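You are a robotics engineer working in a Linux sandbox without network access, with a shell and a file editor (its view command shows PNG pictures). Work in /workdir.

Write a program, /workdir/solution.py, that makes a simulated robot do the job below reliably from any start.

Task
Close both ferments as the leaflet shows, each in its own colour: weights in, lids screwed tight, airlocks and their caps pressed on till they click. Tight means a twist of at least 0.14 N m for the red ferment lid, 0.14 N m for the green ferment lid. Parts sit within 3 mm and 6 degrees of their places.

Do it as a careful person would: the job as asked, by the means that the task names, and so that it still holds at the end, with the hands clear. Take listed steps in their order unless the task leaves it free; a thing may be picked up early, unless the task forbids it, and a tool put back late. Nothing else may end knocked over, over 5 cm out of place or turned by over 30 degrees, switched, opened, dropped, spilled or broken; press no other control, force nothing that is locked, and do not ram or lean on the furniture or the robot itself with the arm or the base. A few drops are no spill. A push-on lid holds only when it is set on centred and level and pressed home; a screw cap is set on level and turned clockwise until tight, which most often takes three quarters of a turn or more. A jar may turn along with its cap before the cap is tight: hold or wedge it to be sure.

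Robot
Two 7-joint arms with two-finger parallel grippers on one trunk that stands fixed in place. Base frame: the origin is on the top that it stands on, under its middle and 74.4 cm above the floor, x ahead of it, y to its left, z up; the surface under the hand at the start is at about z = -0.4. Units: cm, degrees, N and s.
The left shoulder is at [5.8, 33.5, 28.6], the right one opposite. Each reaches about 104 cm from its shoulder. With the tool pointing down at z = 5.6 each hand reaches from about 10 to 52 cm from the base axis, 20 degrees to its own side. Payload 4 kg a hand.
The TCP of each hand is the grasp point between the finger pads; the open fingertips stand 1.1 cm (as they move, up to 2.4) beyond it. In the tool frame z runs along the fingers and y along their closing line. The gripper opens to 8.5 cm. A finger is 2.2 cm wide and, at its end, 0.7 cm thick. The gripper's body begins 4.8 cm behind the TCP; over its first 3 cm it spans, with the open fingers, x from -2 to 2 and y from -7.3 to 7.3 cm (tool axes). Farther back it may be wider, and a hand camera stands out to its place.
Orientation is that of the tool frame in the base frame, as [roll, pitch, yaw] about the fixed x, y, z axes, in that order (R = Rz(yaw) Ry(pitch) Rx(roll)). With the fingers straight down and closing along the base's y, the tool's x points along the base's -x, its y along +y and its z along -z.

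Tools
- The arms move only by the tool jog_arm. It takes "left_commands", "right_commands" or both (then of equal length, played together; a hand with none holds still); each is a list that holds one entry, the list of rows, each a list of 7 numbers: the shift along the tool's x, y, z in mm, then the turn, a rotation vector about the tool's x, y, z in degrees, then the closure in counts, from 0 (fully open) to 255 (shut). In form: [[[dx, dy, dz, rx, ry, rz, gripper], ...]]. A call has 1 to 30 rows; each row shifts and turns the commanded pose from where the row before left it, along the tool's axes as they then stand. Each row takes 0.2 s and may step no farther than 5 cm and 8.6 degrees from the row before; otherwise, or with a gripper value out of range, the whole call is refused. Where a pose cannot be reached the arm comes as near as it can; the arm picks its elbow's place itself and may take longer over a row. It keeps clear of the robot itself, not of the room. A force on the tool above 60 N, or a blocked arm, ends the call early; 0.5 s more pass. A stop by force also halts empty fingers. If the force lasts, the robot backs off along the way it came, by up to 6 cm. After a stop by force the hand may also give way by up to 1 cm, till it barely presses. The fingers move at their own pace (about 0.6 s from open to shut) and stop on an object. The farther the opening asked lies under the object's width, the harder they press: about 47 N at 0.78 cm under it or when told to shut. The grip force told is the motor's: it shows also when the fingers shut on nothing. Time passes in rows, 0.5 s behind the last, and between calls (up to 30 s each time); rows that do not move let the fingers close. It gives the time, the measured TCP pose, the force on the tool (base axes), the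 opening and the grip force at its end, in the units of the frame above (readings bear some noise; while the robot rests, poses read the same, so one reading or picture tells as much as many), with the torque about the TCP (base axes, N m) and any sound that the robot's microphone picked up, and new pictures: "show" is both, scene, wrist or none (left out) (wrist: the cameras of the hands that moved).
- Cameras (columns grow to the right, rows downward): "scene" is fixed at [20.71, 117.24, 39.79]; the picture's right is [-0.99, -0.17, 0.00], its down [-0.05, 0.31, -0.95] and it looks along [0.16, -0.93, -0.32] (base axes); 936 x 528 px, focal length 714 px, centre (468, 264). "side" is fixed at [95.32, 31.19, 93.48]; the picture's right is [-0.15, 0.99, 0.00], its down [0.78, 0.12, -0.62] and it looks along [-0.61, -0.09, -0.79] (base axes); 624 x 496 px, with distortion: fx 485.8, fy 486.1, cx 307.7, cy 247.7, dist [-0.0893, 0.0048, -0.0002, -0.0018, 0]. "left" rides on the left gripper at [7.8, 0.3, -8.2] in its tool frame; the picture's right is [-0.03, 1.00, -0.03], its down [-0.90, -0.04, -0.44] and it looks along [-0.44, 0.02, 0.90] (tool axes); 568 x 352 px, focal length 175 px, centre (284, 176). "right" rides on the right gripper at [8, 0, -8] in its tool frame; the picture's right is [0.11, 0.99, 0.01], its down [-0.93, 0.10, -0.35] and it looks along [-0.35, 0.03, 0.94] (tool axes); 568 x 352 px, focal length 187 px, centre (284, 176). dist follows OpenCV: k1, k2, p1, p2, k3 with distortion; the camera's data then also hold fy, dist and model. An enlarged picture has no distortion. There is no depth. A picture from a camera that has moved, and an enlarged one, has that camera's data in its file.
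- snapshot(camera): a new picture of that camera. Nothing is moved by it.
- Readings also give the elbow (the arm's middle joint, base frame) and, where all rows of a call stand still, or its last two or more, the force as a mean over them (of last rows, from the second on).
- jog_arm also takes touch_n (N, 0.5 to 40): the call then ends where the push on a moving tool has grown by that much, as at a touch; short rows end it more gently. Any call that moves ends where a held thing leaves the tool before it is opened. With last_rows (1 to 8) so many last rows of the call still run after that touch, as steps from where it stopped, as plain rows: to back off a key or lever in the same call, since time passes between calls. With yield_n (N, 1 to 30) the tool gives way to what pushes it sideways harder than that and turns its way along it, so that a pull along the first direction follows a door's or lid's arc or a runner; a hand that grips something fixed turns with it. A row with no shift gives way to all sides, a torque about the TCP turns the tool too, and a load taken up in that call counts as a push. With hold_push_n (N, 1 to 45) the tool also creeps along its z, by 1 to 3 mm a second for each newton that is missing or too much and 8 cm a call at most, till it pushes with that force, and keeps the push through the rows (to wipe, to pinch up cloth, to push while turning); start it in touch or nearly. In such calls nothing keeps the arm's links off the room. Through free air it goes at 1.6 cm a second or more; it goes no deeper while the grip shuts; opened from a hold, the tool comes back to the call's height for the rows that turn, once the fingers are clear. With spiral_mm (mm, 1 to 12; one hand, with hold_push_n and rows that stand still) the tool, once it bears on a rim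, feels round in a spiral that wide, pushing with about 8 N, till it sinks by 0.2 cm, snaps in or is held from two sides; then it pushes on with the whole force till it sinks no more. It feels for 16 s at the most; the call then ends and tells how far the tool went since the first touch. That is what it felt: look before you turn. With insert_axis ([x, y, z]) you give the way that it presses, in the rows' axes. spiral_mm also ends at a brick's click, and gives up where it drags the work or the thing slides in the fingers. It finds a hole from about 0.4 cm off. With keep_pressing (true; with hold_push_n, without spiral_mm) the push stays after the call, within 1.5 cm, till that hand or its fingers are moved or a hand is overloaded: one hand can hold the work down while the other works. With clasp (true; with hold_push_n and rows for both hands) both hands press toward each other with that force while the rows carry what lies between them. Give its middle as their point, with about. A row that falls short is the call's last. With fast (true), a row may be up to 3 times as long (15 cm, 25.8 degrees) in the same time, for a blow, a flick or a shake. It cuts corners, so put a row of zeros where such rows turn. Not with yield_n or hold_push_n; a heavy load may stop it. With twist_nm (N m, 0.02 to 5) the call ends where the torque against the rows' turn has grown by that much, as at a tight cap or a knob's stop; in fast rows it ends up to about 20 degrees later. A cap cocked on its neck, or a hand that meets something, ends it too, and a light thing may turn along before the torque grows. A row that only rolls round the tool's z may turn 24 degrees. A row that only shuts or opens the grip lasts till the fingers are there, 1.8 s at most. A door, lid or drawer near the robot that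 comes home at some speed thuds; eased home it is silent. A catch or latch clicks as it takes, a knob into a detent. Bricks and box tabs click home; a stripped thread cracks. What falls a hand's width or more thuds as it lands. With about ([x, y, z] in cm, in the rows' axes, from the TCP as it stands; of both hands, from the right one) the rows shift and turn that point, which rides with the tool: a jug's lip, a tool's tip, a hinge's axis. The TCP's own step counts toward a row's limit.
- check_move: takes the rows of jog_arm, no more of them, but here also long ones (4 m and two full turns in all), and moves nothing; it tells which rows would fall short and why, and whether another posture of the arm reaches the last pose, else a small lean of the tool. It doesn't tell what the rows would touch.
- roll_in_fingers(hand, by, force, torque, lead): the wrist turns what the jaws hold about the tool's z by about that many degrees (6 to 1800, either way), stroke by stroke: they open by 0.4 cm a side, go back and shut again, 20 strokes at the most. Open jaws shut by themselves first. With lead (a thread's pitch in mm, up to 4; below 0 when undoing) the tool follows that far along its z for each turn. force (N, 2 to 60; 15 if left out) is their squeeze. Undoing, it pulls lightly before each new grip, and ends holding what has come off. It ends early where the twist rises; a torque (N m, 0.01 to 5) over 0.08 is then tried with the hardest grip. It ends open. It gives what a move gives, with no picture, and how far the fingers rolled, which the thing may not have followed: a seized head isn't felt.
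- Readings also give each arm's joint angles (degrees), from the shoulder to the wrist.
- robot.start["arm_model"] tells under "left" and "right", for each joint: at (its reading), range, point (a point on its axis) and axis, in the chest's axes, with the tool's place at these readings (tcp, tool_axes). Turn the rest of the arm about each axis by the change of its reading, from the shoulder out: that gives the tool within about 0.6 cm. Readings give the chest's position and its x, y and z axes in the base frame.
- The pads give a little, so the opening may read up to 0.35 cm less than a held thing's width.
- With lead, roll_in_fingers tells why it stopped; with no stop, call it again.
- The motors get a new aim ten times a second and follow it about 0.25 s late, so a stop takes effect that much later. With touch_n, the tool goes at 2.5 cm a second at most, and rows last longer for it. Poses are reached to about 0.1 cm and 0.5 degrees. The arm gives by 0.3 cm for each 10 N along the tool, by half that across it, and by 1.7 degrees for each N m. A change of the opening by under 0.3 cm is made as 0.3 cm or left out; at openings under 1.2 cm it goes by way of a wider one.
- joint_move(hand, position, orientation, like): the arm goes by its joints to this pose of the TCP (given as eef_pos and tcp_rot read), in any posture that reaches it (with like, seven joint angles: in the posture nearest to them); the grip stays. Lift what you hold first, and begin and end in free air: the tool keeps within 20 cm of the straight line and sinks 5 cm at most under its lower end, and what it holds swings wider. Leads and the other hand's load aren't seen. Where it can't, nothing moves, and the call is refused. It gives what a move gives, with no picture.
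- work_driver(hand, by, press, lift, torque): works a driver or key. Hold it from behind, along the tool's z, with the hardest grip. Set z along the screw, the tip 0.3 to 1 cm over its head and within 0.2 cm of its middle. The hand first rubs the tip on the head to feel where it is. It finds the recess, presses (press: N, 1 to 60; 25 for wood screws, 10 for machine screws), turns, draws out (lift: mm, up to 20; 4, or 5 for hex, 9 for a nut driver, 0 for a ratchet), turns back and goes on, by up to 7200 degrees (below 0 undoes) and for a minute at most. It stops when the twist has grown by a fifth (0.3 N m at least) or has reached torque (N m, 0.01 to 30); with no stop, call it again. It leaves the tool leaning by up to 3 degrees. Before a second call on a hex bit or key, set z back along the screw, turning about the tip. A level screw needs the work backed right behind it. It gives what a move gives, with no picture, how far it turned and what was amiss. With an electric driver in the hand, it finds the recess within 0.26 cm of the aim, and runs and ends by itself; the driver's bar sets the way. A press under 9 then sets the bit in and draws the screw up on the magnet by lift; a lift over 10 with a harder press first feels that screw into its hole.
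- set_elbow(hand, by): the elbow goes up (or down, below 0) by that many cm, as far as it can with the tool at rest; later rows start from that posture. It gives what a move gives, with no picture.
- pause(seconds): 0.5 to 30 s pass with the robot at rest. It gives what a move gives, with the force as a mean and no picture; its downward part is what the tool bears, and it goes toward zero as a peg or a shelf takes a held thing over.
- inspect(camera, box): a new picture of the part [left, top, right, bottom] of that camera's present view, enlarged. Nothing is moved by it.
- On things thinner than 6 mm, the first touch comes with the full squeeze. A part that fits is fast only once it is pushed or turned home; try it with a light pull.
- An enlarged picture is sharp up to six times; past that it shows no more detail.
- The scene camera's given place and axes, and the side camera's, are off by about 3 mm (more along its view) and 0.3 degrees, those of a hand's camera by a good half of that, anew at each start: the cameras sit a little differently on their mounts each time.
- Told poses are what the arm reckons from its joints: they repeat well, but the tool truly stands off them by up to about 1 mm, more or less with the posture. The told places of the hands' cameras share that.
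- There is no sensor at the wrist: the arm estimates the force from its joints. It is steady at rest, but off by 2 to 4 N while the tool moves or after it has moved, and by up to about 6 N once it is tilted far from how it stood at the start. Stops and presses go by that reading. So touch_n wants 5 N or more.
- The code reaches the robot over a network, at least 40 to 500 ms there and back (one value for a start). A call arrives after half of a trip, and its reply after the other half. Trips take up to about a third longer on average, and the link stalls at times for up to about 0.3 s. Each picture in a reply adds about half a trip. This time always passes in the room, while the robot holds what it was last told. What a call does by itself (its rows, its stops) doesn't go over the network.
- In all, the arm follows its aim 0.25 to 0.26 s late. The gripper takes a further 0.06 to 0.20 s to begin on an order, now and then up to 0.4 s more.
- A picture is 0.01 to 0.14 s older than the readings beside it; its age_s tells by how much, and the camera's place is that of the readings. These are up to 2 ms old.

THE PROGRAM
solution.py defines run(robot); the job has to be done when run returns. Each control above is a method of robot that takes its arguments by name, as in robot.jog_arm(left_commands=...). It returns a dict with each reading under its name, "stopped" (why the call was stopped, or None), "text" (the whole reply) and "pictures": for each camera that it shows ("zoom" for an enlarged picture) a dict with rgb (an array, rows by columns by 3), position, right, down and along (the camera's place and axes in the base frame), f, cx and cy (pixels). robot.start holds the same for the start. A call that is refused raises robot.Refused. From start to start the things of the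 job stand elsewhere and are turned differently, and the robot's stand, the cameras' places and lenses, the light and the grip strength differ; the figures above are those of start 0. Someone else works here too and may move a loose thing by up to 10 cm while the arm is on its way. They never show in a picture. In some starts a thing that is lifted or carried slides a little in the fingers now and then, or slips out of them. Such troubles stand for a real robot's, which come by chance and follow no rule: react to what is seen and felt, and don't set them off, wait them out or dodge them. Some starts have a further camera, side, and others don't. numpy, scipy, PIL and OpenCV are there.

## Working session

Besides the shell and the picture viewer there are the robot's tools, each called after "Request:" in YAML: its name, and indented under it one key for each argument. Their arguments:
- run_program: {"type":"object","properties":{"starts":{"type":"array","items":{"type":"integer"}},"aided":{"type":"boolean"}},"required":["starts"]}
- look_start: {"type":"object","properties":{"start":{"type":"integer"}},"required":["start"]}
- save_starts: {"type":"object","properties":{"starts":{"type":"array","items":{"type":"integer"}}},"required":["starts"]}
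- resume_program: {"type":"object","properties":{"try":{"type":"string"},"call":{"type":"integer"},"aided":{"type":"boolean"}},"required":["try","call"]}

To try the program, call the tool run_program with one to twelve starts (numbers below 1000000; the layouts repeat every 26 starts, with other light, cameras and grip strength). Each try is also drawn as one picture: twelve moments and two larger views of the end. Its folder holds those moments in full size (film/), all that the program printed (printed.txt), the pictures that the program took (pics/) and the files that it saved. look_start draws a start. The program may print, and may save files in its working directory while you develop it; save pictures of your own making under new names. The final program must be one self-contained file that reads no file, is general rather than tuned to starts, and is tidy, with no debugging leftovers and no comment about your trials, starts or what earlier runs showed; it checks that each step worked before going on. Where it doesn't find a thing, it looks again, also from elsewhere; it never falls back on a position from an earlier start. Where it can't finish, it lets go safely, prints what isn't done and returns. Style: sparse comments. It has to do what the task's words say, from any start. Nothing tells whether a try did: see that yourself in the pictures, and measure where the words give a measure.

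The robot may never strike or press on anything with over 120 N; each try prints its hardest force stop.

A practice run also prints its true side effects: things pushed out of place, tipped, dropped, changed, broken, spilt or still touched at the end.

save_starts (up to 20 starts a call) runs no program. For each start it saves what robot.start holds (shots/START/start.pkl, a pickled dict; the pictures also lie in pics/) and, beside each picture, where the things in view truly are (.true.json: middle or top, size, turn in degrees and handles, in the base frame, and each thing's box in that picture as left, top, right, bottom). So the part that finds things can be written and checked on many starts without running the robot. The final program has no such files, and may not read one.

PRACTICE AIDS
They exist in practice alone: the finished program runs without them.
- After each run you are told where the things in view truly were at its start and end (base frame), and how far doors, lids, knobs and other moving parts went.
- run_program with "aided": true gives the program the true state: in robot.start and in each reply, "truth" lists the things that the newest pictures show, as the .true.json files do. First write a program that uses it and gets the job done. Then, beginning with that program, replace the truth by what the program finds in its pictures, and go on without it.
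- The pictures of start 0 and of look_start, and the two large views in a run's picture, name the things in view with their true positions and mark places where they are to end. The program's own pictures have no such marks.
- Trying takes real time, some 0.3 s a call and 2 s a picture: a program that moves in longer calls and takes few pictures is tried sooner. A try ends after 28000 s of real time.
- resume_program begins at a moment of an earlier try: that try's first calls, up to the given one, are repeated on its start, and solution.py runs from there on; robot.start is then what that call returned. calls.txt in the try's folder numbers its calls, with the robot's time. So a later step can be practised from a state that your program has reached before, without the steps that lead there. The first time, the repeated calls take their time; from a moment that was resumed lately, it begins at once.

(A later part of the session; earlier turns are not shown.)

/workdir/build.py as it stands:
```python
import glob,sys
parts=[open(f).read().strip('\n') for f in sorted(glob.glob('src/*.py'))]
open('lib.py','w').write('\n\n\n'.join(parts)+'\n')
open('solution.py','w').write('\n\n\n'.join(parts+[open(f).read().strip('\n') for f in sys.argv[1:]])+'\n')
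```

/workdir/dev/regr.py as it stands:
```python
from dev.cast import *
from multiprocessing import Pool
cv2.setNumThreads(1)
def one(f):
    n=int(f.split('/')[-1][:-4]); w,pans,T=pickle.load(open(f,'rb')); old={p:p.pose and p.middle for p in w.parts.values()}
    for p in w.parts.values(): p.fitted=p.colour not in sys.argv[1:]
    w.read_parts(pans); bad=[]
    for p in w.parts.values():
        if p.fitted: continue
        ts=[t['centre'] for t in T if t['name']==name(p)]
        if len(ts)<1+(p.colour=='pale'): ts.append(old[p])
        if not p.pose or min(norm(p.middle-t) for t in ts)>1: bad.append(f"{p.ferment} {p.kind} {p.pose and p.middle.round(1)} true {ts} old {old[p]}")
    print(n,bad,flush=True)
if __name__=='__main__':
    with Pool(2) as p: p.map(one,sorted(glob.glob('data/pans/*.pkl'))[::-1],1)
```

```bash
cd /workdir && cat src/00_head.py && sed -n 1,90p src/10_chain.py && sleep 500; grep -v '\[\]$' tmp/regr.txt; wc -l tmp/regr.txt
```

```text
"""Close two small ferments: jars into the stand, then weights, lids, airlocks, bells and caps.

Every part is a body of revolution, found by fitting its outline in the hand cameras.
Lengths are in cm and angles in degrees. A part's pose is its foot (the middle of its
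underside) and its axis (which points up once it is fitted).
"""
import contextlib
import functools
import itertools
import re
from dataclasses import dataclass, field

import cv2
import numpy as np
from scipy import ndimage
from scipy.spatial.transform import Rotation

X, Y, UP = np.eye(3)


class Setback(Exception):
    """A step did not work; it may be tried again after a new look."""


class Dropped(Setback):
    """The held part has left the fingers."""


class Lost(Setback):
    """The stand, or what is on it, is not where it was."""


def norm(v):
    return np.linalg.norm(v, axis=-1)


def unit(v):
    v = np.asarray(v, float)
    return v / np.maximum(norm(v), 1e-9)[..., None]


def dot(a, b):
    return np.einsum('...i,...i->...', a, b)


def angle(a, b):
    return np.degrees(np.arccos(np.clip(dot(unit(a), unit(b)), -1, 1)))


def turn(axis, degrees):
    return Rotation.from_rotvec(unit(axis) * np.radians(degrees)[..., None]).as_matrix()


def direction(tilt, azimuth):
    """Unit vectors that lean by tilt from the vertical toward azimuth."""
    t, a = np.broadcast_arrays(np.radians(tilt), np.radians(azimuth))
    return np.stack([np.sin(t) * np.cos(a), np.sin(t) * np.sin(a), np.cos(t)], -1)


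def bearing(v):
    return np.degrees(np.arctan2(v[..., 1], v[..., 0]))


def wrap(degrees):
    return (degrees + 180) % 360 - 180


def ramp(value, low, high):
    return np.clip((value - low) / (high - low), 0, 1)


def frame(z, x):
    """Axes (as columns) with this z, and with x as near to the given one as can be."""
    z = unit(z)
    y = unit(np.cross(z, x))
    return np.stack(np.broadcast_arrays(np.cross(y, z), y, z), -1)


def any_frame(z):
    return frame(z, X if abs(z[2]) > 0.7 else UP)


def swing(a, b):
    """The least rotation that takes direction a to b."""
    return turn(np.cross(a, b), angle(a, b))


def at_height(point, z):
    return np.array([point[0], point[1], z])


def grid(*axes):
    return np.stack(np.meshgrid(*axes, indexing='ij'), -1).reshape(-1, len(axes)).astype(float)


def circle(radius, height=0.0, count=16):
    return radius * direction(90, np.arange(count) * 360 / count) + height * UP


@dataclass
class Pose:
    """A place and axes (as columns); both may carry leading batch dimensions."""
    p: np.ndarray
    rot: np.ndarray = field(default_factory=lambda: np.eye(3))

    def __post_init__(self):
        batch = np.broadcast_shapes(self.p.shape[:-1], self.rot.shape[:-2])
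        self.p, self.rot = np.broadcast_to(self.p, batch + (3,)), np.broadcast_to(self.rot, batch + (3, 3))

    @property
    def axis(self):
        return self.rot[..., 2]

    @property
    def flat(self):
        return Pose(self.p.reshape(-1, 3), self.rot.reshape(-1, 3, 3))

    def at(self, height):
        return self.p + height * self.axis

    def shifted(self, by):
        return Pose(self.p + by, self.rot)

    def advanced(self, by):
        return Pose(self.at(by), self.rot)

    def spun(self, degrees):
        return Pose(self.p, self.rot @ turn(UP, degrees))

    def place(self, points):
        return self.p[..., None, :] + points @ self.rot.swapaxes(-1, -2)

    def inverse(self):
        rot = self.rot.swapaxes(-1, -2)
        return Pose(-dot(rot, self.p[..., None, :]), rot)

    def near(self, other, distance, degrees):
        spin = Rotation.from_matrix(self.rot.T @ other.rot).magnitude()
        return norm(self.p - other.p) < distance and np.degrees(spin) < degrees

    def __matmul__(self, other):
        return Pose(self.p + dot(self.rot, other.p[..., None, :]), self.rot @ other.rot)

    def __getitem__(self, index):
        return Pose(self.p[index], self.rot[index])


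ORIGIN = Pose(np.zeros(3))
DOWN = frame(-UP, X)
# ---------------------------------------------------------------- arm and gripper geometry

class Chain:
    """Kinematics of one arm. Postures are planned with the elbow straight up."""

    def __init__(self, model, chest, chest_axes):
        axes = np.array(chest_axes)
        self.low, self.high = np.transpose(model['range']).astype(float)
        # A stretched elbow counts as a joint's end.
        self.low[3] += 18
        self.points = np.array(model['point']) @ axes + chest
        self.axes = unit(np.array(model['axis']) @ axes)
        self.tcp = np.array(model['tcp']) @ axes + chest
        self.rot = (np.array(model['tool_axes']) @ axes).T
        upright = self._forward(-np.array([model['at']]))
        self.points, self.axes, self.tcp, self.rot = (item[0] for item in upright)
        self.signs = np.sign(self.axes.sum(1))
        self.shoulder = at_height(self.points[0], self.points[1, 2])
        self.upper, self.fore = np.diff(self.points[[1, 3, 5], 2])
        self.offset = self.points[5, 1] - self.points[0, 1]
        self.wrist = self.rot.T @ (self.points[5] - self.tcp)

    def _forward(self, q):
        rot, shift = np.tile(np.eye(3), (len(q), 1, 1)), np.zeros((len(q), 3))
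        points, axes = [], []
        for point, axis, degrees in zip(self.points, self.axes, q.T):
            points.append(rot @ point + shift)
            axes.append(rot @ axis)
            rot = rot @ turn(axis, degrees)
            shift = points[-1] - rot @ point
        return np.stack(points, 1), np.stack(axes, 1), rot @ self.tcp + shift, rot @ self.rot

    def forward(self, q):
        return Pose(*self._forward(q)[2:])

    def spine(self, q):
        """Points along the middle of the arm, from the shoulder to the TCP."""
        points, _, tcp, _ = self._forward(q)
        knots = [points[:, 1], points[:, 3], points[:, 5], tcp]
        return np.concatenate([np.linspace(a, b, 8, axis=1) for a, b in itertools.pairwise(knots)], 1)

    def solve(self, poses):
        """Both wrist solutions for each pose, shaped (n, 2, 7)."""
        p, rot = poses.flat.p, poses.flat.rot
        wrist = p + rot @ self.wrist - self.shoulder
        out = np.sqrt(np.maximum(norm(wrist[:, :2]) ** 2 - self.offset ** 2, 1))
        azimuth = bearing(wrist) - np.degrees(np.arctan2(self.offset, out))
        span = out ** 2 + wrist[:, 2] ** 2 - self.upper ** 2 - self.fore ** 2
        elbow = np.arccos(np.clip(span / (2 * self.upper * self.fore), -1, 1))
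        inner = np.arctan2(self.fore * np.sin(elbow), self.upper + self.fore * np.cos(elbow))
        lean, elbow = np.degrees(np.arctan2(out, wrist[:, 2]) - inner), np.degrees(elbow)
        rest = (turn(UP, azimuth) @ turn(Y, lean + elbow)).swapaxes(1, 2) @ rot @ self.rot.T
        roll, bend = bearing(rest[:, :, 2]), angle(rest[:, :, 2], UP)
        spin = bearing(rest[:, 2] * [-1, 1, 1])
        q = np.stack([azimuth, lean, 0 * lean, elbow, roll, bend, spin], -1)
        flipped = q * [1, 1, 1, 1, 1, -1, 1] + [0, 0, 0, 0, 180, 0, 180]
        return wrap(np.stack([q, flipped], 1) * self.signs)

    def nearest(self, poses, like):
        """The postures that continue from `like`; they may lie beyond the joints' ends."""
        like = np.atleast_2d(like)[:, None]
        change = wrap(self.solve(poses) - like)
        best = np.abs(change).sum(-1).argmin(1)
        return (like + change)[np.arange(len(best)), best]

    def easiest(self, poses):
        both = self.solve(poses)
        return both[np.arange(len(both)), self.strain(both).argmin(1)]

    def slack(self, q):
        """Degrees left to the nearest end of a joint."""
        return np.minimum(q - self.low, self.high - q).min(-1)

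    def raised(self, q, top, span):
        """The posture with its tool at least this high and its wrist at most this far out, as the joints allow."""
        pose = self.forward(q[None])
        out = at_height(pose.p[0] + pose.rot[0] @ self.wrist - self.shoulder, 0)
        moved = pose.shifted(max(top - pose.p[0, 2], 0) * UP - max(norm(out) - span, 0) * unit(out))
        return self.nearest(moved, q)[0].clip(np.minimum(self.low + 8, q), np.maximum(self.high - 8, q))

    def strain(self, q):
        """How awkward the postures are; infinite where they can't be taken."""
        slack = self.slack(q)
        cost = (q[..., 6] / 170) ** 4 + (q[..., 4] / 110) ** 2 + np.maximum(0, 1 - slack / 12) ** 2
        cost = cost + 0.6 * ramp(np.abs(q[..., 5]), 20, 0) + 0.8 * (q[..., 5] < 0) + 1.5 * ramp(q[..., 3], 60, 20)
        return np.where(slack > 2, cost, np.inf)


OPEN = 8.5

18 tmp/regr.txt
```

```bash
cd /workdir && sleep 570; grep -v '\[\]$' tmp/regr.txt; wc -l tmp/regr.txt
```

```text
40 tmp/regr.txt
```

```bash
cd /workdir && sleep 570; grep -v '\[\]$' tmp/regr.txt; wc -l tmp/regr.txt
```

```text
206 ['red jar [32.9 16.8  2.4] true [[33.2, 13.8, 2.5]] old [32.86 16.76  2.39]']
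60 tmp/regr.txt
```

```bash
cd /workdir && sleep 400; grep -v '\[\]$' tmp/regr.txt; wc -l tmp/regr.txt
```

```text
206 ['red jar [32.9 16.8  2.4] true [[33.2, 13.8, 2.5]] old [32.86 16.76  2.39]']
74 tmp/regr.txt
```

```bash
cd /workdir && while pgrep -f dev/regr.py >/dev/null; do sleep 5; done; grep -v '\[\]$' tmp/regr.txt; wc -l tmp/regr.txt; cat tmp/regr.err; python3 build.py && cp -r src src_v13 && cp solution.py tmp/solution_v13.py && md5sum solution.py; grep -nE "pickle|open\(|log\.txt|truth" solution.py
```

```text
206 ['red jar [32.9 16.8  2.4] true [[33.2, 13.8, 2.5]] old [32.86 16.76  2.39]']
87 tmp/regr.txt

real	42m24.906s
user	81m55.963s
sys	0m11.050s
3e6adcd420511b0d1717003c02075551  solution.py
```

Request:
run_program:
  starts: [353,354,355,356,357,358,359,360,361]

```text
start 353: the program ran to its end; ended at 1000 s after 674 calls; force stops 0; side effects: none; picture: runs/076_start353/film.png
truly, at the start (base frame, cm): ferment stand middle [19.3, -10.4, 1.2], turned -95.0 degrees; chilli jar middle [26.3, 18.0, 6.5], turned 10.0 degrees; pickle weight middle [16.9, 17.8, 2.1], turned -4.0 degrees; airlock bell middle [28.6, 41.6, 2.6], turned -53.0 degrees; gherkin jar middle [30.8, -46.9, 6.5], turned -85.0 degrees; pickle weight middle [21.8, -48.9, 2.1], turned -79.0 degrees; airlock bell middle [25.8, -31.7, 2.6], turned 41.0 degrees; red ferment lid middle [21.4, 26.9, 1.7], turned -111.0 degrees; red airlock middle [27.8, 23.9, 2.3], turned -43.0 degrees; red airlock cap middle [17.7, 41.8, 1.4], turned 29.0 degrees; green ferment lid middle [20.1, -40.1, 1.7], turned -79.0 degrees; green airlock middle [39.2, -27.4, 1.1], turned 180.0 degrees; green airlock cap middle [23.2, -27.4, 1.4], turned -16.0 degrees;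 ferment leaflet middle [53.5, 33.1, 12.8], turned -91.0 degrees; butter muslin middle [56.0, -1.5, 2.7], its own corners [[43.2, 2.3, 3.4], [51.1, -8.7, -0.1], [55.8, -13.0, 1.5], [55.9, -0.9, 6.1]], 28% lying open; enamel tray middle [53.7, -4.6, 0.8], turned -95.0 degrees
truly, at the end (base frame, cm): ferment stand middle [19.4, -10.4, 1.2], turned -95.0 degrees; chilli jar middle [20.0, -4.8, 6.8], turned 20.0 degrees; pickle weight middle [19.8, -4.7, 10.2], turned -24.0 degrees; airlock bell middle [20.0, -4.8, 17.1], turned -115.0 degrees; gherkin jar middle [19.0, -16.0, 6.8], turned -108.0 degrees; pickle weight middle [19.1, -16.0, 10.2], turned -10.0 degrees; airlock bell middle [18.9, -16.0, 17.1], turned 48.0 degrees; red ferment lid middle [20.0, -4.8, 12.2], turned 169.0 degrees; red airlock middle [20.0, -4.8, 16.3], turned -46.0 degrees; red airlock cap middle [20.0, -4.8, 20.3], turned -6.0 degrees; green ferment lid middle [19.0, -16.0, 12.2], turned -118.0 degrees; green airlock middle [19.0, -16.0, 16.3], turned -151.0 degrees; green airlock cap middle [19.0, -16.0, 20.3], turned -5.0 degrees; address label middle [18.5, -91.9, 7.0], turned -91.0 degrees; label feeder middle [21.1, -91.9, 3.3], turned -91.0 degrees; fruit leather box middle [8.4, -86.9, 1.3], turned -124.0 degrees
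Both ferments are closed.

start 354: the program ran to its end; ended at 1698 s after 977 calls; force stops 0; side effects: none; picture: runs/076_start354/film.png
truly, at the start (base frame, cm): ferment stand middle [26.6, -11.5, 1.0], turned -62.0 degrees; chilli jar middle [30.0, 19.6, 6.3], turned 63.0 degrees; airlock bell middle [29.3, 35.3, 2.4], turned -46.0 degrees; gherkin jar middle [40.7, -50.2, 6.3], turned -94.0 degrees; pickle weight middle [31.5, -50.8, 1.9], turned -88.0 degrees; airlock bell middle [41.9, -33.6, 2.4], turned 27.0 degrees; red ferment lid middle [18.9, 26.4, 1.5], turned 168.0 degrees; red airlock middle [32.9, 36.0, 2.1], turned -82.0 degrees; red airlock cap middle [21.3, 37.4, 1.2], turned -76.0 degrees; green ferment lid middle [31.3, -41.8, 1.5], turned -88.0 degrees; green airlock middle [40.5, -41.5, 4.8], turned -88.0 degrees; green airlock cap middle [32.2, -31.5, 1.2], turned 119.0 degrees; ferment leaflet middle [53.7, 34.2, 12.6], turned -83.0 degrees; chilli board middle [27.0, 28.4, 0.5], turned -83.0 degrees; butter muslin middle [53.6, -3.5, 2.5], its own corners [[41.0, -7.7, 3.4], [53.6, -12.1, -0.2], [59.8, -13.2, 1.4], [53.1, -3.0, 5.9]], 28% lying open; blue t-shirt middle [65.6, -41.0, 2.6], its own corners (two of the hem, then the upper outer ends) [[74.2, -39.1, -0.5], [67.1, -41.5, -0.6], [59.8, -31.9, -0.6], [72.2, -48.0, -0.6]], the middle of its top edge [56.6, -39.7, -0.4], 21% lying open
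truly, at the end (base frame, cm): ferment stand middle [26.6, -11.5, 1.0], turned -62.0 degrees; chilli jar middle [24.4, -6.4, 6.6], turned 67.0 degrees; pickle weight middle [24.4, -6.4, 10.0], turned -9.0 degrees; airlock bell middle [24.3, -6.5, 17.0], turned -100.0 degrees; gherkin jar middle [29.5, -16.1, 6.6], turned -35.0 degrees; pickle weight middle [29.5, -16.2, 10.0], turned -30.0 degrees; airlock bell middle [29.4, -16.1, 17.0], turned 55.0 degrees; red ferment lid middle [24.4, -6.4, 12.1], turned 36.0 degrees; red airlock middle [24.4, -6.4, 16.1], turned 3.0 degrees; red airlock cap middle [24.4, -6.4, 20.1], turned -53.0 degrees; green ferment lid middle [29.5, -16.1, 12.1], turned -148.0 degrees; green airlock middle [29.5, -16.1, 16.1], turned -45.0 degrees; green airlock cap middle [29.5, -16.1, 20.1], turned 132.0 degrees; fruit leather box middle [21.6, -91.8, 3.8], turned 20.0 degrees; little jam jar middle [14.0, -91.3, 2.7], turned -75.0 degrees; address label middle [37.4, -93.7, 6.8], turned -83.0 degrees
Setback: the red ferment's cap slipped out.
Setback: the red ferment's cap slipped out.
Setback: the red ferment's cap has moved.
Setback: the red ferment's cap is not where it was.
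Setback: the red ferment's cap does not come to lie so that it can be fitted.
Both ferments are closed.

start 355: the program ran to its end; ended at 1319 s after 698 calls; force stops 0; side effects: none; picture: runs/076_start355/film.png
truly, at the start (base frame, cm): ferment stand middle [21.6, 1.8, 1.5], turned -63.0 degrees; chilli jar middle [43.1, 20.7, 2.8], turned 83.0 degrees; pickle weight middle [25.7, 23.9, 2.5], turned -115.0 degrees; airlock bell middle [27.4, 41.7, 3.0], turned 63.0 degrees; gherkin jar middle [24.6, -46.0, 6.8], turned -104.0 degrees; pickle weight middle [15.4, -45.1, 2.5], turned -98.0 degrees; airlock bell middle [29.1, -22.5, 0.9], turned 174.0 degrees; red ferment lid middle [27.3, 47.1, 1.8], turned -154.0 degrees; red airlock middle [20.9, 32.1, 2.7], turned -97.0 degrees; red airlock cap middle [39.9, 40.3, 1.4], turned 70.0 degrees; green ferment lid middle [16.6, -36.2, 2.1], turned -98.0 degrees; green airlock middle [24.2, -27.4, 2.7], turned -111.0 degrees; green airlock cap middle [16.6, -26.3, 1.7], turned -126.0 degrees; ferment leaflet middle [59.4, 32.2, 13.1], turned -88.0 degrees; butter muslin middle [55.3, -1.4, 3.0], its own corners [[42.6, 2.4, 3.7], [50.3, -8.6, 0.3], [55.1, -13.0, 1.8], [55.2, -0.8, 6.4]], 28% lying open; enamel tray middle [53.0, -4.5, 1.1], turned -96.0 degrees
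truly, at the end (base frame, cm): ferment stand middle [21.6, 1.8, 1.5], turned -63.0 degrees; chilli jar middle [19.4, 7.0, 7.1], turned -119.0 degrees; pickle weight middle [19.4, 6.9, 10.6], turned -110.0 degrees; airlock bell middle [19.4, 7.0, 17.5], turned 18.0 degrees; gherkin jar middle [24.3, -3.0, 7.1], turned -89.0 degrees; pickle weight middle [24.3, -2.9, 10.6], turned -38.0 degrees; airlock bell middle [24.3, -3.1, 17.5], turned 8.0 degrees; red ferment lid middle [19.4, 7.0, 12.6], turned -44.0 degrees; red airlock middle [19.4, 7.0, 16.6], turned 22.0 degrees; red airlock cap middle [19.4, 7.0, 20.6], turned -71.0 degrees; green ferment lid middle [24.3, -3.0, 12.6], turned 158.0 degrees; green airlock middle [24.3, -3.0, 16.6], turned -22.0 degrees; green airlock cap middle [24.3, -3.0, 20.6], turned -112.0 degrees; address label middle [10.1, -86.3, 7.4], turned -98.0 degrees; label feeder middle [12.7, -86.6, 3.6], turned -98.0 degrees; fruit leather box middle [-1.4, -78.6, 2.1], turned -94.0 degrees
Both ferments are closed.

start 356: the program ran to its end; ended at 1417 s after 831 calls; force stops 0; side effects: none; picture: runs/076_start356/film.png
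truly, at the start (base frame, cm): ferment stand middle [20.8, -7.1, 1.1], turned -119.0 degrees; chilli jar middle [37.2, 22.3, 6.4], turned -110.0 degrees; pickle weight middle [26.7, 22.3, 2.1], turned -98.0 degrees; airlock bell middle [36.1, 35.5, 2.6], turned -147.0 degrees; gherkin jar middle [24.4, -50.4, 6.4], turned -105.0 degrees; pickle weight middle [15.3, -49.4, 2.1], turned -99.0 degrees; airlock bell middle [24.7, -31.3, 2.6], turned 159.0 degrees; red ferment lid middle [28.0, 31.2, 1.7], turned -98.0 degrees; red airlock middle [29.0, 39.8, 2.3], turned -77.0 degrees; red airlock cap middle [21.6, 24.5, 1.0], turned -9.0 degrees; green ferment lid middle [16.6, -40.5, 1.7], turned -99.0 degrees; green airlock middle [41.0, -44.0, 1.1], turned -18.0 degrees; green airlock cap middle [15.4, -28.6, 1.3], turned 146.0 degrees; ferment leaflet middle [60.1, 24.3, 12.8], turned -94.0 degrees; butter muslin middle [53.8, -10.9, 2.7], its own corners [[40.5, -9.5, 3.4], [50.2, -18.7, -0.1], [55.5, -22.2, 1.5], [53.5, -10.2, 6.1]], 28% lying open; enamel tray middle [52.0, -14.3, 0.7], turned -86.0 degrees
truly, at the end (base frame, cm): ferment stand middle [20.8, -7.0, 1.1], turned -119.0 degrees; chilli jar middle [23.7, -2.2, 6.7], turned 173.0 degrees; pickle weight middle [23.7, -2.3, 10.2], turned -110.0 degrees; airlock bell middle [23.8, -2.3, 17.1], turned 164.0 degrees; gherkin jar middle [18.1, -12.0, 6.7], turned -24.0 degrees; pickle weight middle [18.1, -12.0, 10.2], turned -66.0 degrees; airlock bell middle [18.1, -12.1, 17.1], turned -176.0 degrees; red ferment lid middle [23.7, -2.2, 12.2], turned 168.0 degrees; red airlock middle [23.7, -2.2, 16.3], turned -180.0 degrees; red airlock cap middle [23.7, -2.2, 20.3], turned -1.0 degrees; green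 ferment lid middle [18.1, -12.0, 12.2], turned -165.0 degrees; green airlock middle [18.1, -12.0, 16.3], turned -12.0 degrees; green airlock cap middle [18.1, -12.0, 20.3], turned 124.0 degrees; address label middle [9.9, -92.5, 7.0], turned -99.0 degrees; label feeder middle [12.4, -92.9, 3.2], turned -99.0 degrees; fruit leather box middle [-1.6, -84.8, 4.0], turned 173.0 degrees
Setback: the green ferment's weight slipped out.
Setback: the green ferment's lid slipped out.
Setback: the red ferment's airlock slipped out.
Setback: the red ferment's bell is not where it was.
Both ferments are closed.

start 357: the program ran to its end; ended at 946 s after 654 calls; force stops 0; side effects: none; picture: runs/076_start357/film.png
truly, at the start (base frame, cm): ferment stand middle [30.3, -11.1, 1.6], turned -85.0 degrees; chilli jar middle [44.5, 20.0, 4.4], turned -88.0 degrees; pickle weight middle [22.5, 13.7, 2.6], turned -180.0 degrees; airlock bell middle [20.9, 32.0, 3.1], turned 22.0 degrees; gherkin jar middle [41.1, -51.3, 6.9], turned -90.0 degrees; pickle weight middle [32.0, -52.5, 2.6], turned -84.0 degrees; airlock bell middle [37.3, -32.6, 3.1], turned 73.0 degrees; red ferment lid middle [28.9, 18.5, 2.2], turned 91.0 degrees; red airlock middle [32.4, 38.6, 2.8], turned 41.0 degrees; red airlock cap middle [20.6, 36.7, 1.8], turned 6.0 degrees; green ferment lid middle [31.1, -43.5, 2.2], turned -84.0 degrees; green airlock middle [40.3, -42.6, 5.4], turned -84.0 degrees; green airlock cap middle [27.3, -33.5, 1.8], turned -154.0 degrees; butter muslin middle [53.8, -9.2, 3.2], its own corners [[40.6, -7.1, 3.9], [49.8, -16.9, 0.4], [55.0, -20.6, 2.0], [53.6, -8.5, 6.5]], 28% lying open; gherkin board middle [35.7, -43.6, 1.2], turned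 -84.0 degrees; ferment leaflet middle [58.2, 25.7, 13.2], turned -86.0 degrees
truly, at the end (base frame, cm): ferment stand middle [30.4, -11.1, 1.6], turned -85.0 degrees; chilli jar middle [30.1, -5.3, 7.2], turned 90.0 degrees; pickle weight middle [30.0, -5.3, 10.7], turned 138.0 degrees; airlock bell middle [30.0, -5.3, 17.6], turned 31.0 degrees; gherkin jar middle [31.0, -16.6, 7.2], turned -48.0 degrees; pickle weight middle [30.9, -16.6, 10.7], turned -43.0 degrees; airlock bell middle [31.1, -16.5, 17.6], turned 95.0 degrees; red ferment lid middle [30.1, -5.3, 12.7], turned -20.0 degrees; red airlock middle [30.1, -5.3, 16.8], turned 51.0 degrees; red airlock cap middle [30.1, -5.3, 20.8], turned -48.0 degrees; green ferment lid middle [31.0, -16.6, 12.7], turned -148.0 degrees; green airlock middle [31.0, -16.6, 16.8], turned -35.0 degrees; green airlock cap middle [31.0, -16.6, 20.8], turned -177.0 degrees; fruit leather box middle [22.9, -90.8, 4.5], turned -173.0 degrees; little jam jar middle [12.5, -92.8, 3.4], turned -76.0 degrees; address label middle [35.9, -95.6, 7.5], turned -84.0 degrees
Setback: the green ferment's weight has moved.
Both ferments are closed.

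start 358: the program ran to its end; ended at 886 s after 620 calls; force stops 0; side effects: none; picture: runs/076_start358/film.png
truly, at the start (base frame, cm): ferment stand middle [23.9, -14.9, 1.3], turned -119.0 degrees; chilli jar middle [36.4, 14.9, 6.6], turned -19.0 degrees; pickle weight middle [20.0, 13.7, 2.3], turned 148.0 degrees; airlock bell middle [30.8, 25.5, 2.8], turned 160.0 degrees; gherkin jar middle [29.4, -57.8, 6.6], turned -98.0 degrees; pickle weight middle [17.2, -38.8, 2.3], turned -145.0 degrees; airlock bell middle [28.9, -37.6, 2.8], turned -139.0 degrees; red ferment lid middle [23.3, 21.7, 1.9], turned -92.0 degrees; red airlock middle [29.7, 30.5, 2.5], turned -102.0 degrees; red airlock cap middle [22.6, 29.7, 1.5], turned 161.0 degrees; green ferment lid middle [20.6, -48.8, 1.9], turned -92.0 degrees; green airlock middle [26.9, -41.9, 2.5], turned -23.0 degrees; green airlock cap middle [33.5, -39.2, 1.5], turned 145.0 degrees; ferment leaflet middle [53.9, 21.0, 12.9], turned -94.0 degrees; blue t-shirt middle [56.9, -52.6, 2.8], its own corners (two of the hem, then the upper outer ends) [[50.2, -55.2, -0.2], [56.7, -49.8, -0.1], [64.9, -58.8, -0.2], [50.0, -43.7, -0.2]], the middle of its top edge [68.2, -51.2, -0.2], 22% lying open; butter muslin middle [52.5, -13.0, 2.8], its own corners [[39.4, -11.0, 3.6], [48.6, -20.7, 0.1], [53.8, -24.5, 1.6], [52.3, -12.4, 6.2]], 28% lying open
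truly, at the end (base frame, cm): ferment stand middle [23.9, -14.9, 1.3], turned -119.0 degrees; chilli jar middle [26.7, -10.0, 6.9], turned -16.0 degrees; pickle weight middle [26.7, -9.9, 10.4], turned 122.0 degrees; airlock bell middle [26.7, -9.9, 17.3], turned 155.0 degrees; gherkin jar middle [21.4, -19.8, 6.9], turned -55.0 degrees; pickle weight middle [21.4, -19.8, 10.4], turned -88.0 degrees; airlock bell middle [21.3, -19.9, 17.3], turned -133.0 degrees; red ferment lid middle [26.7, -10.0, 12.4], turned 171.0 degrees; red airlock middle [26.7, -10.0, 16.4], turned 86.0 degrees; red airlock cap middle [26.7, -10.0, 20.5], turned -170.0 degrees; green ferment lid middle [21.4, -19.8, 12.4], turned -128.0 degrees; green airlock middle [21.4, -19.8, 16.4], turned -38.0 degrees; green airlock cap middle [21.4, -19.8, 20.5], turned -169.0 degrees; address label middle [19.6, -101.3, 7.2], turned -92.0 degrees
Both ferments are closed.

start 359: the program ran to its end; ended at 1217 s after 719 calls; force stops 0; side effects: none; picture: runs/076_start359/film.png
truly, at the start (base frame, cm): ferment stand middle [25.8, -13.5, 1.1], turned -98.0 degrees; chilli jar middle [28.1, 17.3, 6.4], turned 79.0 degrees; pickle weight middle [35.9, 32.8, 2.0], turned -176.0 degrees; airlock bell middle [42.7, 25.4, 0.4], turned 90.0 degrees; gherkin jar middle [33.0, -54.9, 6.4], turned -105.0 degrees; pickle weight middle [23.9, -53.7, 2.0], turned -99.0 degrees; airlock bell middle [35.7, -38.4, 2.5], turned -99.0 degrees; red ferment lid middle [31.4, 26.1, 1.6], turned -132.0 degrees; red airlock middle [18.4, 22.3, 1.0], turned -72.0 degrees; red airlock cap middle [27.9, 36.7, 1.3], turned -23.0 degrees; green ferment lid middle [25.3, -44.9, 1.6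], turned -99.0 degrees; green airlock middle [41.6, -37.7, 1.9], turned 23.0 degrees; green airlock cap middle [30.3, -34.1, 1.3], turned 7.0 degrees; ferment leaflet middle [58.8, 27.9, 12.7], turned -88.0 degrees; butter muslin middle [56.6, -10.0, 2.6], its own corners [[43.3, -9.6, 3.3], [53.6, -18.1, -0.1], [59.1, -21.2, 1.5], [56.3, -9.4, 6.0]], 28% lying open; enamel tray middle [55.1, -13.5, 0.7], turned -81.0 degrees
truly, at the end (base frame, cm): ferment stand middle [25.8, -13.5, 1.1], turned -98.0 degrees; chilli jar middle [26.9, -7.9, 6.7], turned 71.0 degrees; pickle weight middle [26.9, -7.9, 10.1], turned 116.0 degrees; airlock bell middle [26.9, -8.0, 17.1], turned -54.0 degrees; gherkin jar middle [25.2, -19.0, 6.7], turned -6.0 degrees; pickle weight middle [25.3, -19.1, 10.1], turned -43.0 degrees; airlock bell middle [25.1, -19.0, 17.1], turned -44.0 degrees; red ferment lid middle [26.9, -7.9, 12.2], turned 92.0 degrees; red airlock middle [26.9, -7.9, 16.2], turned -122.0 degrees; red airlock cap middle [26.9, -7.9, 20.2], turned -90.0 degrees; green ferment lid middle [25.2, -19.0, 12.2], turned -151.0 degrees; green airlock middle [25.2, -19.0, 16.2], turned -37.0 degrees; green airlock cap middle [25.2, -19.0, 20.2], turned 13.0 degrees; address label middle [23.4, -95.5, 6.9], turned -92.0 degrees; fruit leather box middle [14.3, -91.7, 1.7], turned -91.0 degrees; label feeder middle [26.0, -95.6, 3.2], turned -92.0 degrees
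Setback: the red ferment's lid has moved.
Both ferments are closed.

start 360: the program ran to its end; ended at 1036 s after 666 calls; force stops 0; side effects: none; picture: runs/076_start360/film.png
truly, at the start (base frame, cm): ferment stand middle [17.8, -11.1, 1.0], turned -107.0 degrees; chilli jar middle [35.7, 15.5, 6.3], turned 52.0 degrees; pickle weight middle [23.9, 19.0, 1.9], turned -173.0 degrees; airlock bell middle [33.9, 40.2, 2.4], turned 155.0 degrees; gherkin jar middle [24.5, -50.7, 6.3], turned -111.0 degrees; pickle weight middle [15.6, -48.6, 1.9], turned -105.0 degrees; airlock bell middle [28.9, -31.2, 2.4], turned 74.0 degrees; red ferment lid middle [31.3, 30.2, 1.5], turned -34.0 degrees; red airlock middle [41.5, 32.3, 2.1], turned -82.0 degrees; red airlock cap middle [30.0, 37.5, 1.2], turned -103.0 degrees; green ferment lid middle [17.9, -39.9, 1.5], turned -105.0 degrees; green airlock middle [26.8, -42.4, 4.8], turned -105.0 degrees; green airlock cap middle [20.1, -31.7, 1.2], turned -91.0 degrees; ferment leaflet middle [60.1, 21.1, 12.6], turned -97.0 degrees; butter muslin middle [56.2, -12.7, 2.5], its own corners [[43.2, -10.3, 3.2], [52.2, -20.3, -0.3], [57.2, -24.2, 1.3], [56.1, -12.1, 5.9]], 28% lying open; enamel tray middle [54.3, -16.0, 0.6], turned -90.0 degrees
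truly, at the end (base frame, cm): ferment stand middle [17.8, -11.1, 1.0], turned -107.0 degrees; chilli jar middle [19.9, -5.7, 6.6], turned 61.0 degrees; pickle weight middle [20.1, -5.7, 10.0], turned -180.0 degrees; airlock bell middle [19.9, -5.7, 16.9], turned 76.0 degrees; gherkin jar middle [16.6, -16.4, 6.6], turned -48.0 degrees; pickle weight middle [16.4, -16.4, 10.0], turned -27.0 degrees; airlock bell middle [16.5, -16.5, 16.9], turned 116.0 degrees; red ferment lid middle [19.9, -5.7, 12.0], turned 137.0 degrees; red airlock middle [19.9, -5.7, 16.1], turned 27.0 degrees; red airlock cap middle [19.9, -5.7, 20.1], turned -134.0 degrees; green ferment lid middle [16.6, -16.4, 12.0], turned 22.0 degrees; green airlock middle [16.6, -16.4, 16.1], turned -62.0 degrees; green airlock cap middle [16.6, -16.4, 20.1], turned -47.0 degrees; address label middle [8.4, -92.3, 6.8], turned -99.0 degrees; label feeder middle [11.0, -92.7, 3.1], turned -99.0 degrees
Both ferments are closed.

start 361: the program ran to its end; ended at 1369 s after 709 calls; force stops 0; side effects: none; picture: runs/076_start361/film.png
truly, at the start (base frame, cm): ferment stand middle [18.6, 17.7, 0.8], turned -71.0 degrees; chilli jar middle [19.8, 52.1, 6.1], turned 6.0 degrees; pickle weight middle [8.4, 52.6, 1.8], turned -167.0 degrees; airlock bell middle [12.5, 58.6, 2.3], turned 33.0 degrees; gherkin jar middle [37.4, -14.5, 6.1], turned -83.0 degrees; pickle weight middle [28.5, -16.9, 1.8], turned -77.0 degrees; airlock bell middle [40.8, -4.6, 1.1], turned 128.0 degrees; red ferment lid middle [10.4, 65.9, 1.4], turned 170.0 degrees; red airlock middle [20.1, 65.9, 2.0], turned -17.0 degrees; red airlock cap middle [15.9, 74.7, 1.0], turned -21.0 degrees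; green ferment lid middle [26.4, -8.2, 1.4], turned -77.0 degrees; green airlock middle [35.4, -6.1, 4.6], turned -77.0 degrees; green airlock cap middle [23.3, 0.3, 1.0], turned 62.0 degrees; gherkin board middle [30.9, -7.6, 0.4], turned -77.0 degrees; blue t-shirt middle [60.2, 3.4, 2.5], its own corners (two of the hem, then the upper outer ends) [[54.9, -1.8, -0.7], [57.1, 5.6, 0.6], [67.8, 5.4, -0.7], [52.0, 4.5, -0.7]], the middle of its top edge [64.2, 12.4, -0.6], 20% lying open; chilli board middle [13.2, 62.0, 0.4], turned -74.0 degrees
truly, at the end (base frame, cm): ferment stand middle [18.6, 17.7, 0.8], turned -71.0 degrees; chilli jar middle [16.9, 23.2, 6.4], turned -109.0 degrees; pickle weight middle [16.9, 23.3, 9.9], turned 93.0 degrees; airlock bell middle [16.9, 23.2, 16.8], turned -21.0 degrees; gherkin jar middle [20.6, 12.7, 6.4], turned -93.0 degrees; pickle weight middle [20.6, 12.8, 9.9], turned -100.0 degrees; airlock bell middle [20.6, 12.6, 16.8], turned 111.0 degrees; red ferment lid middle [16.9, 23.2, 11.9], turned 178.0 degrees; red airlock middle [16.9, 23.2, 15.9], turned 34.0 degrees; red airlock cap middle [16.9, 23.2, 20.0], turned 166.0 degrees; green ferment lid middle [20.6, 12.7, 11.9], turned 153.0 degrees; green airlock middle [20.6, 12.7, 15.9], turned -72.0 degrees; green airlock cap middle [20.6, 12.7, 20.0], turned 66.0 degrees; little honey jar middle [18.0, -70.3, 2.6], turned -69.0 degrees; ferment leaflet middle [39.6, 70.5, 12.4], turned -77.0 degrees; mint tea caddy middle [28.1, -67.4, 2.7], turned -87.0 degrees
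Setback: the green ferment's weight slipped out.
Setback: the red ferment's lid has moved.
Both ferments are closed.
```

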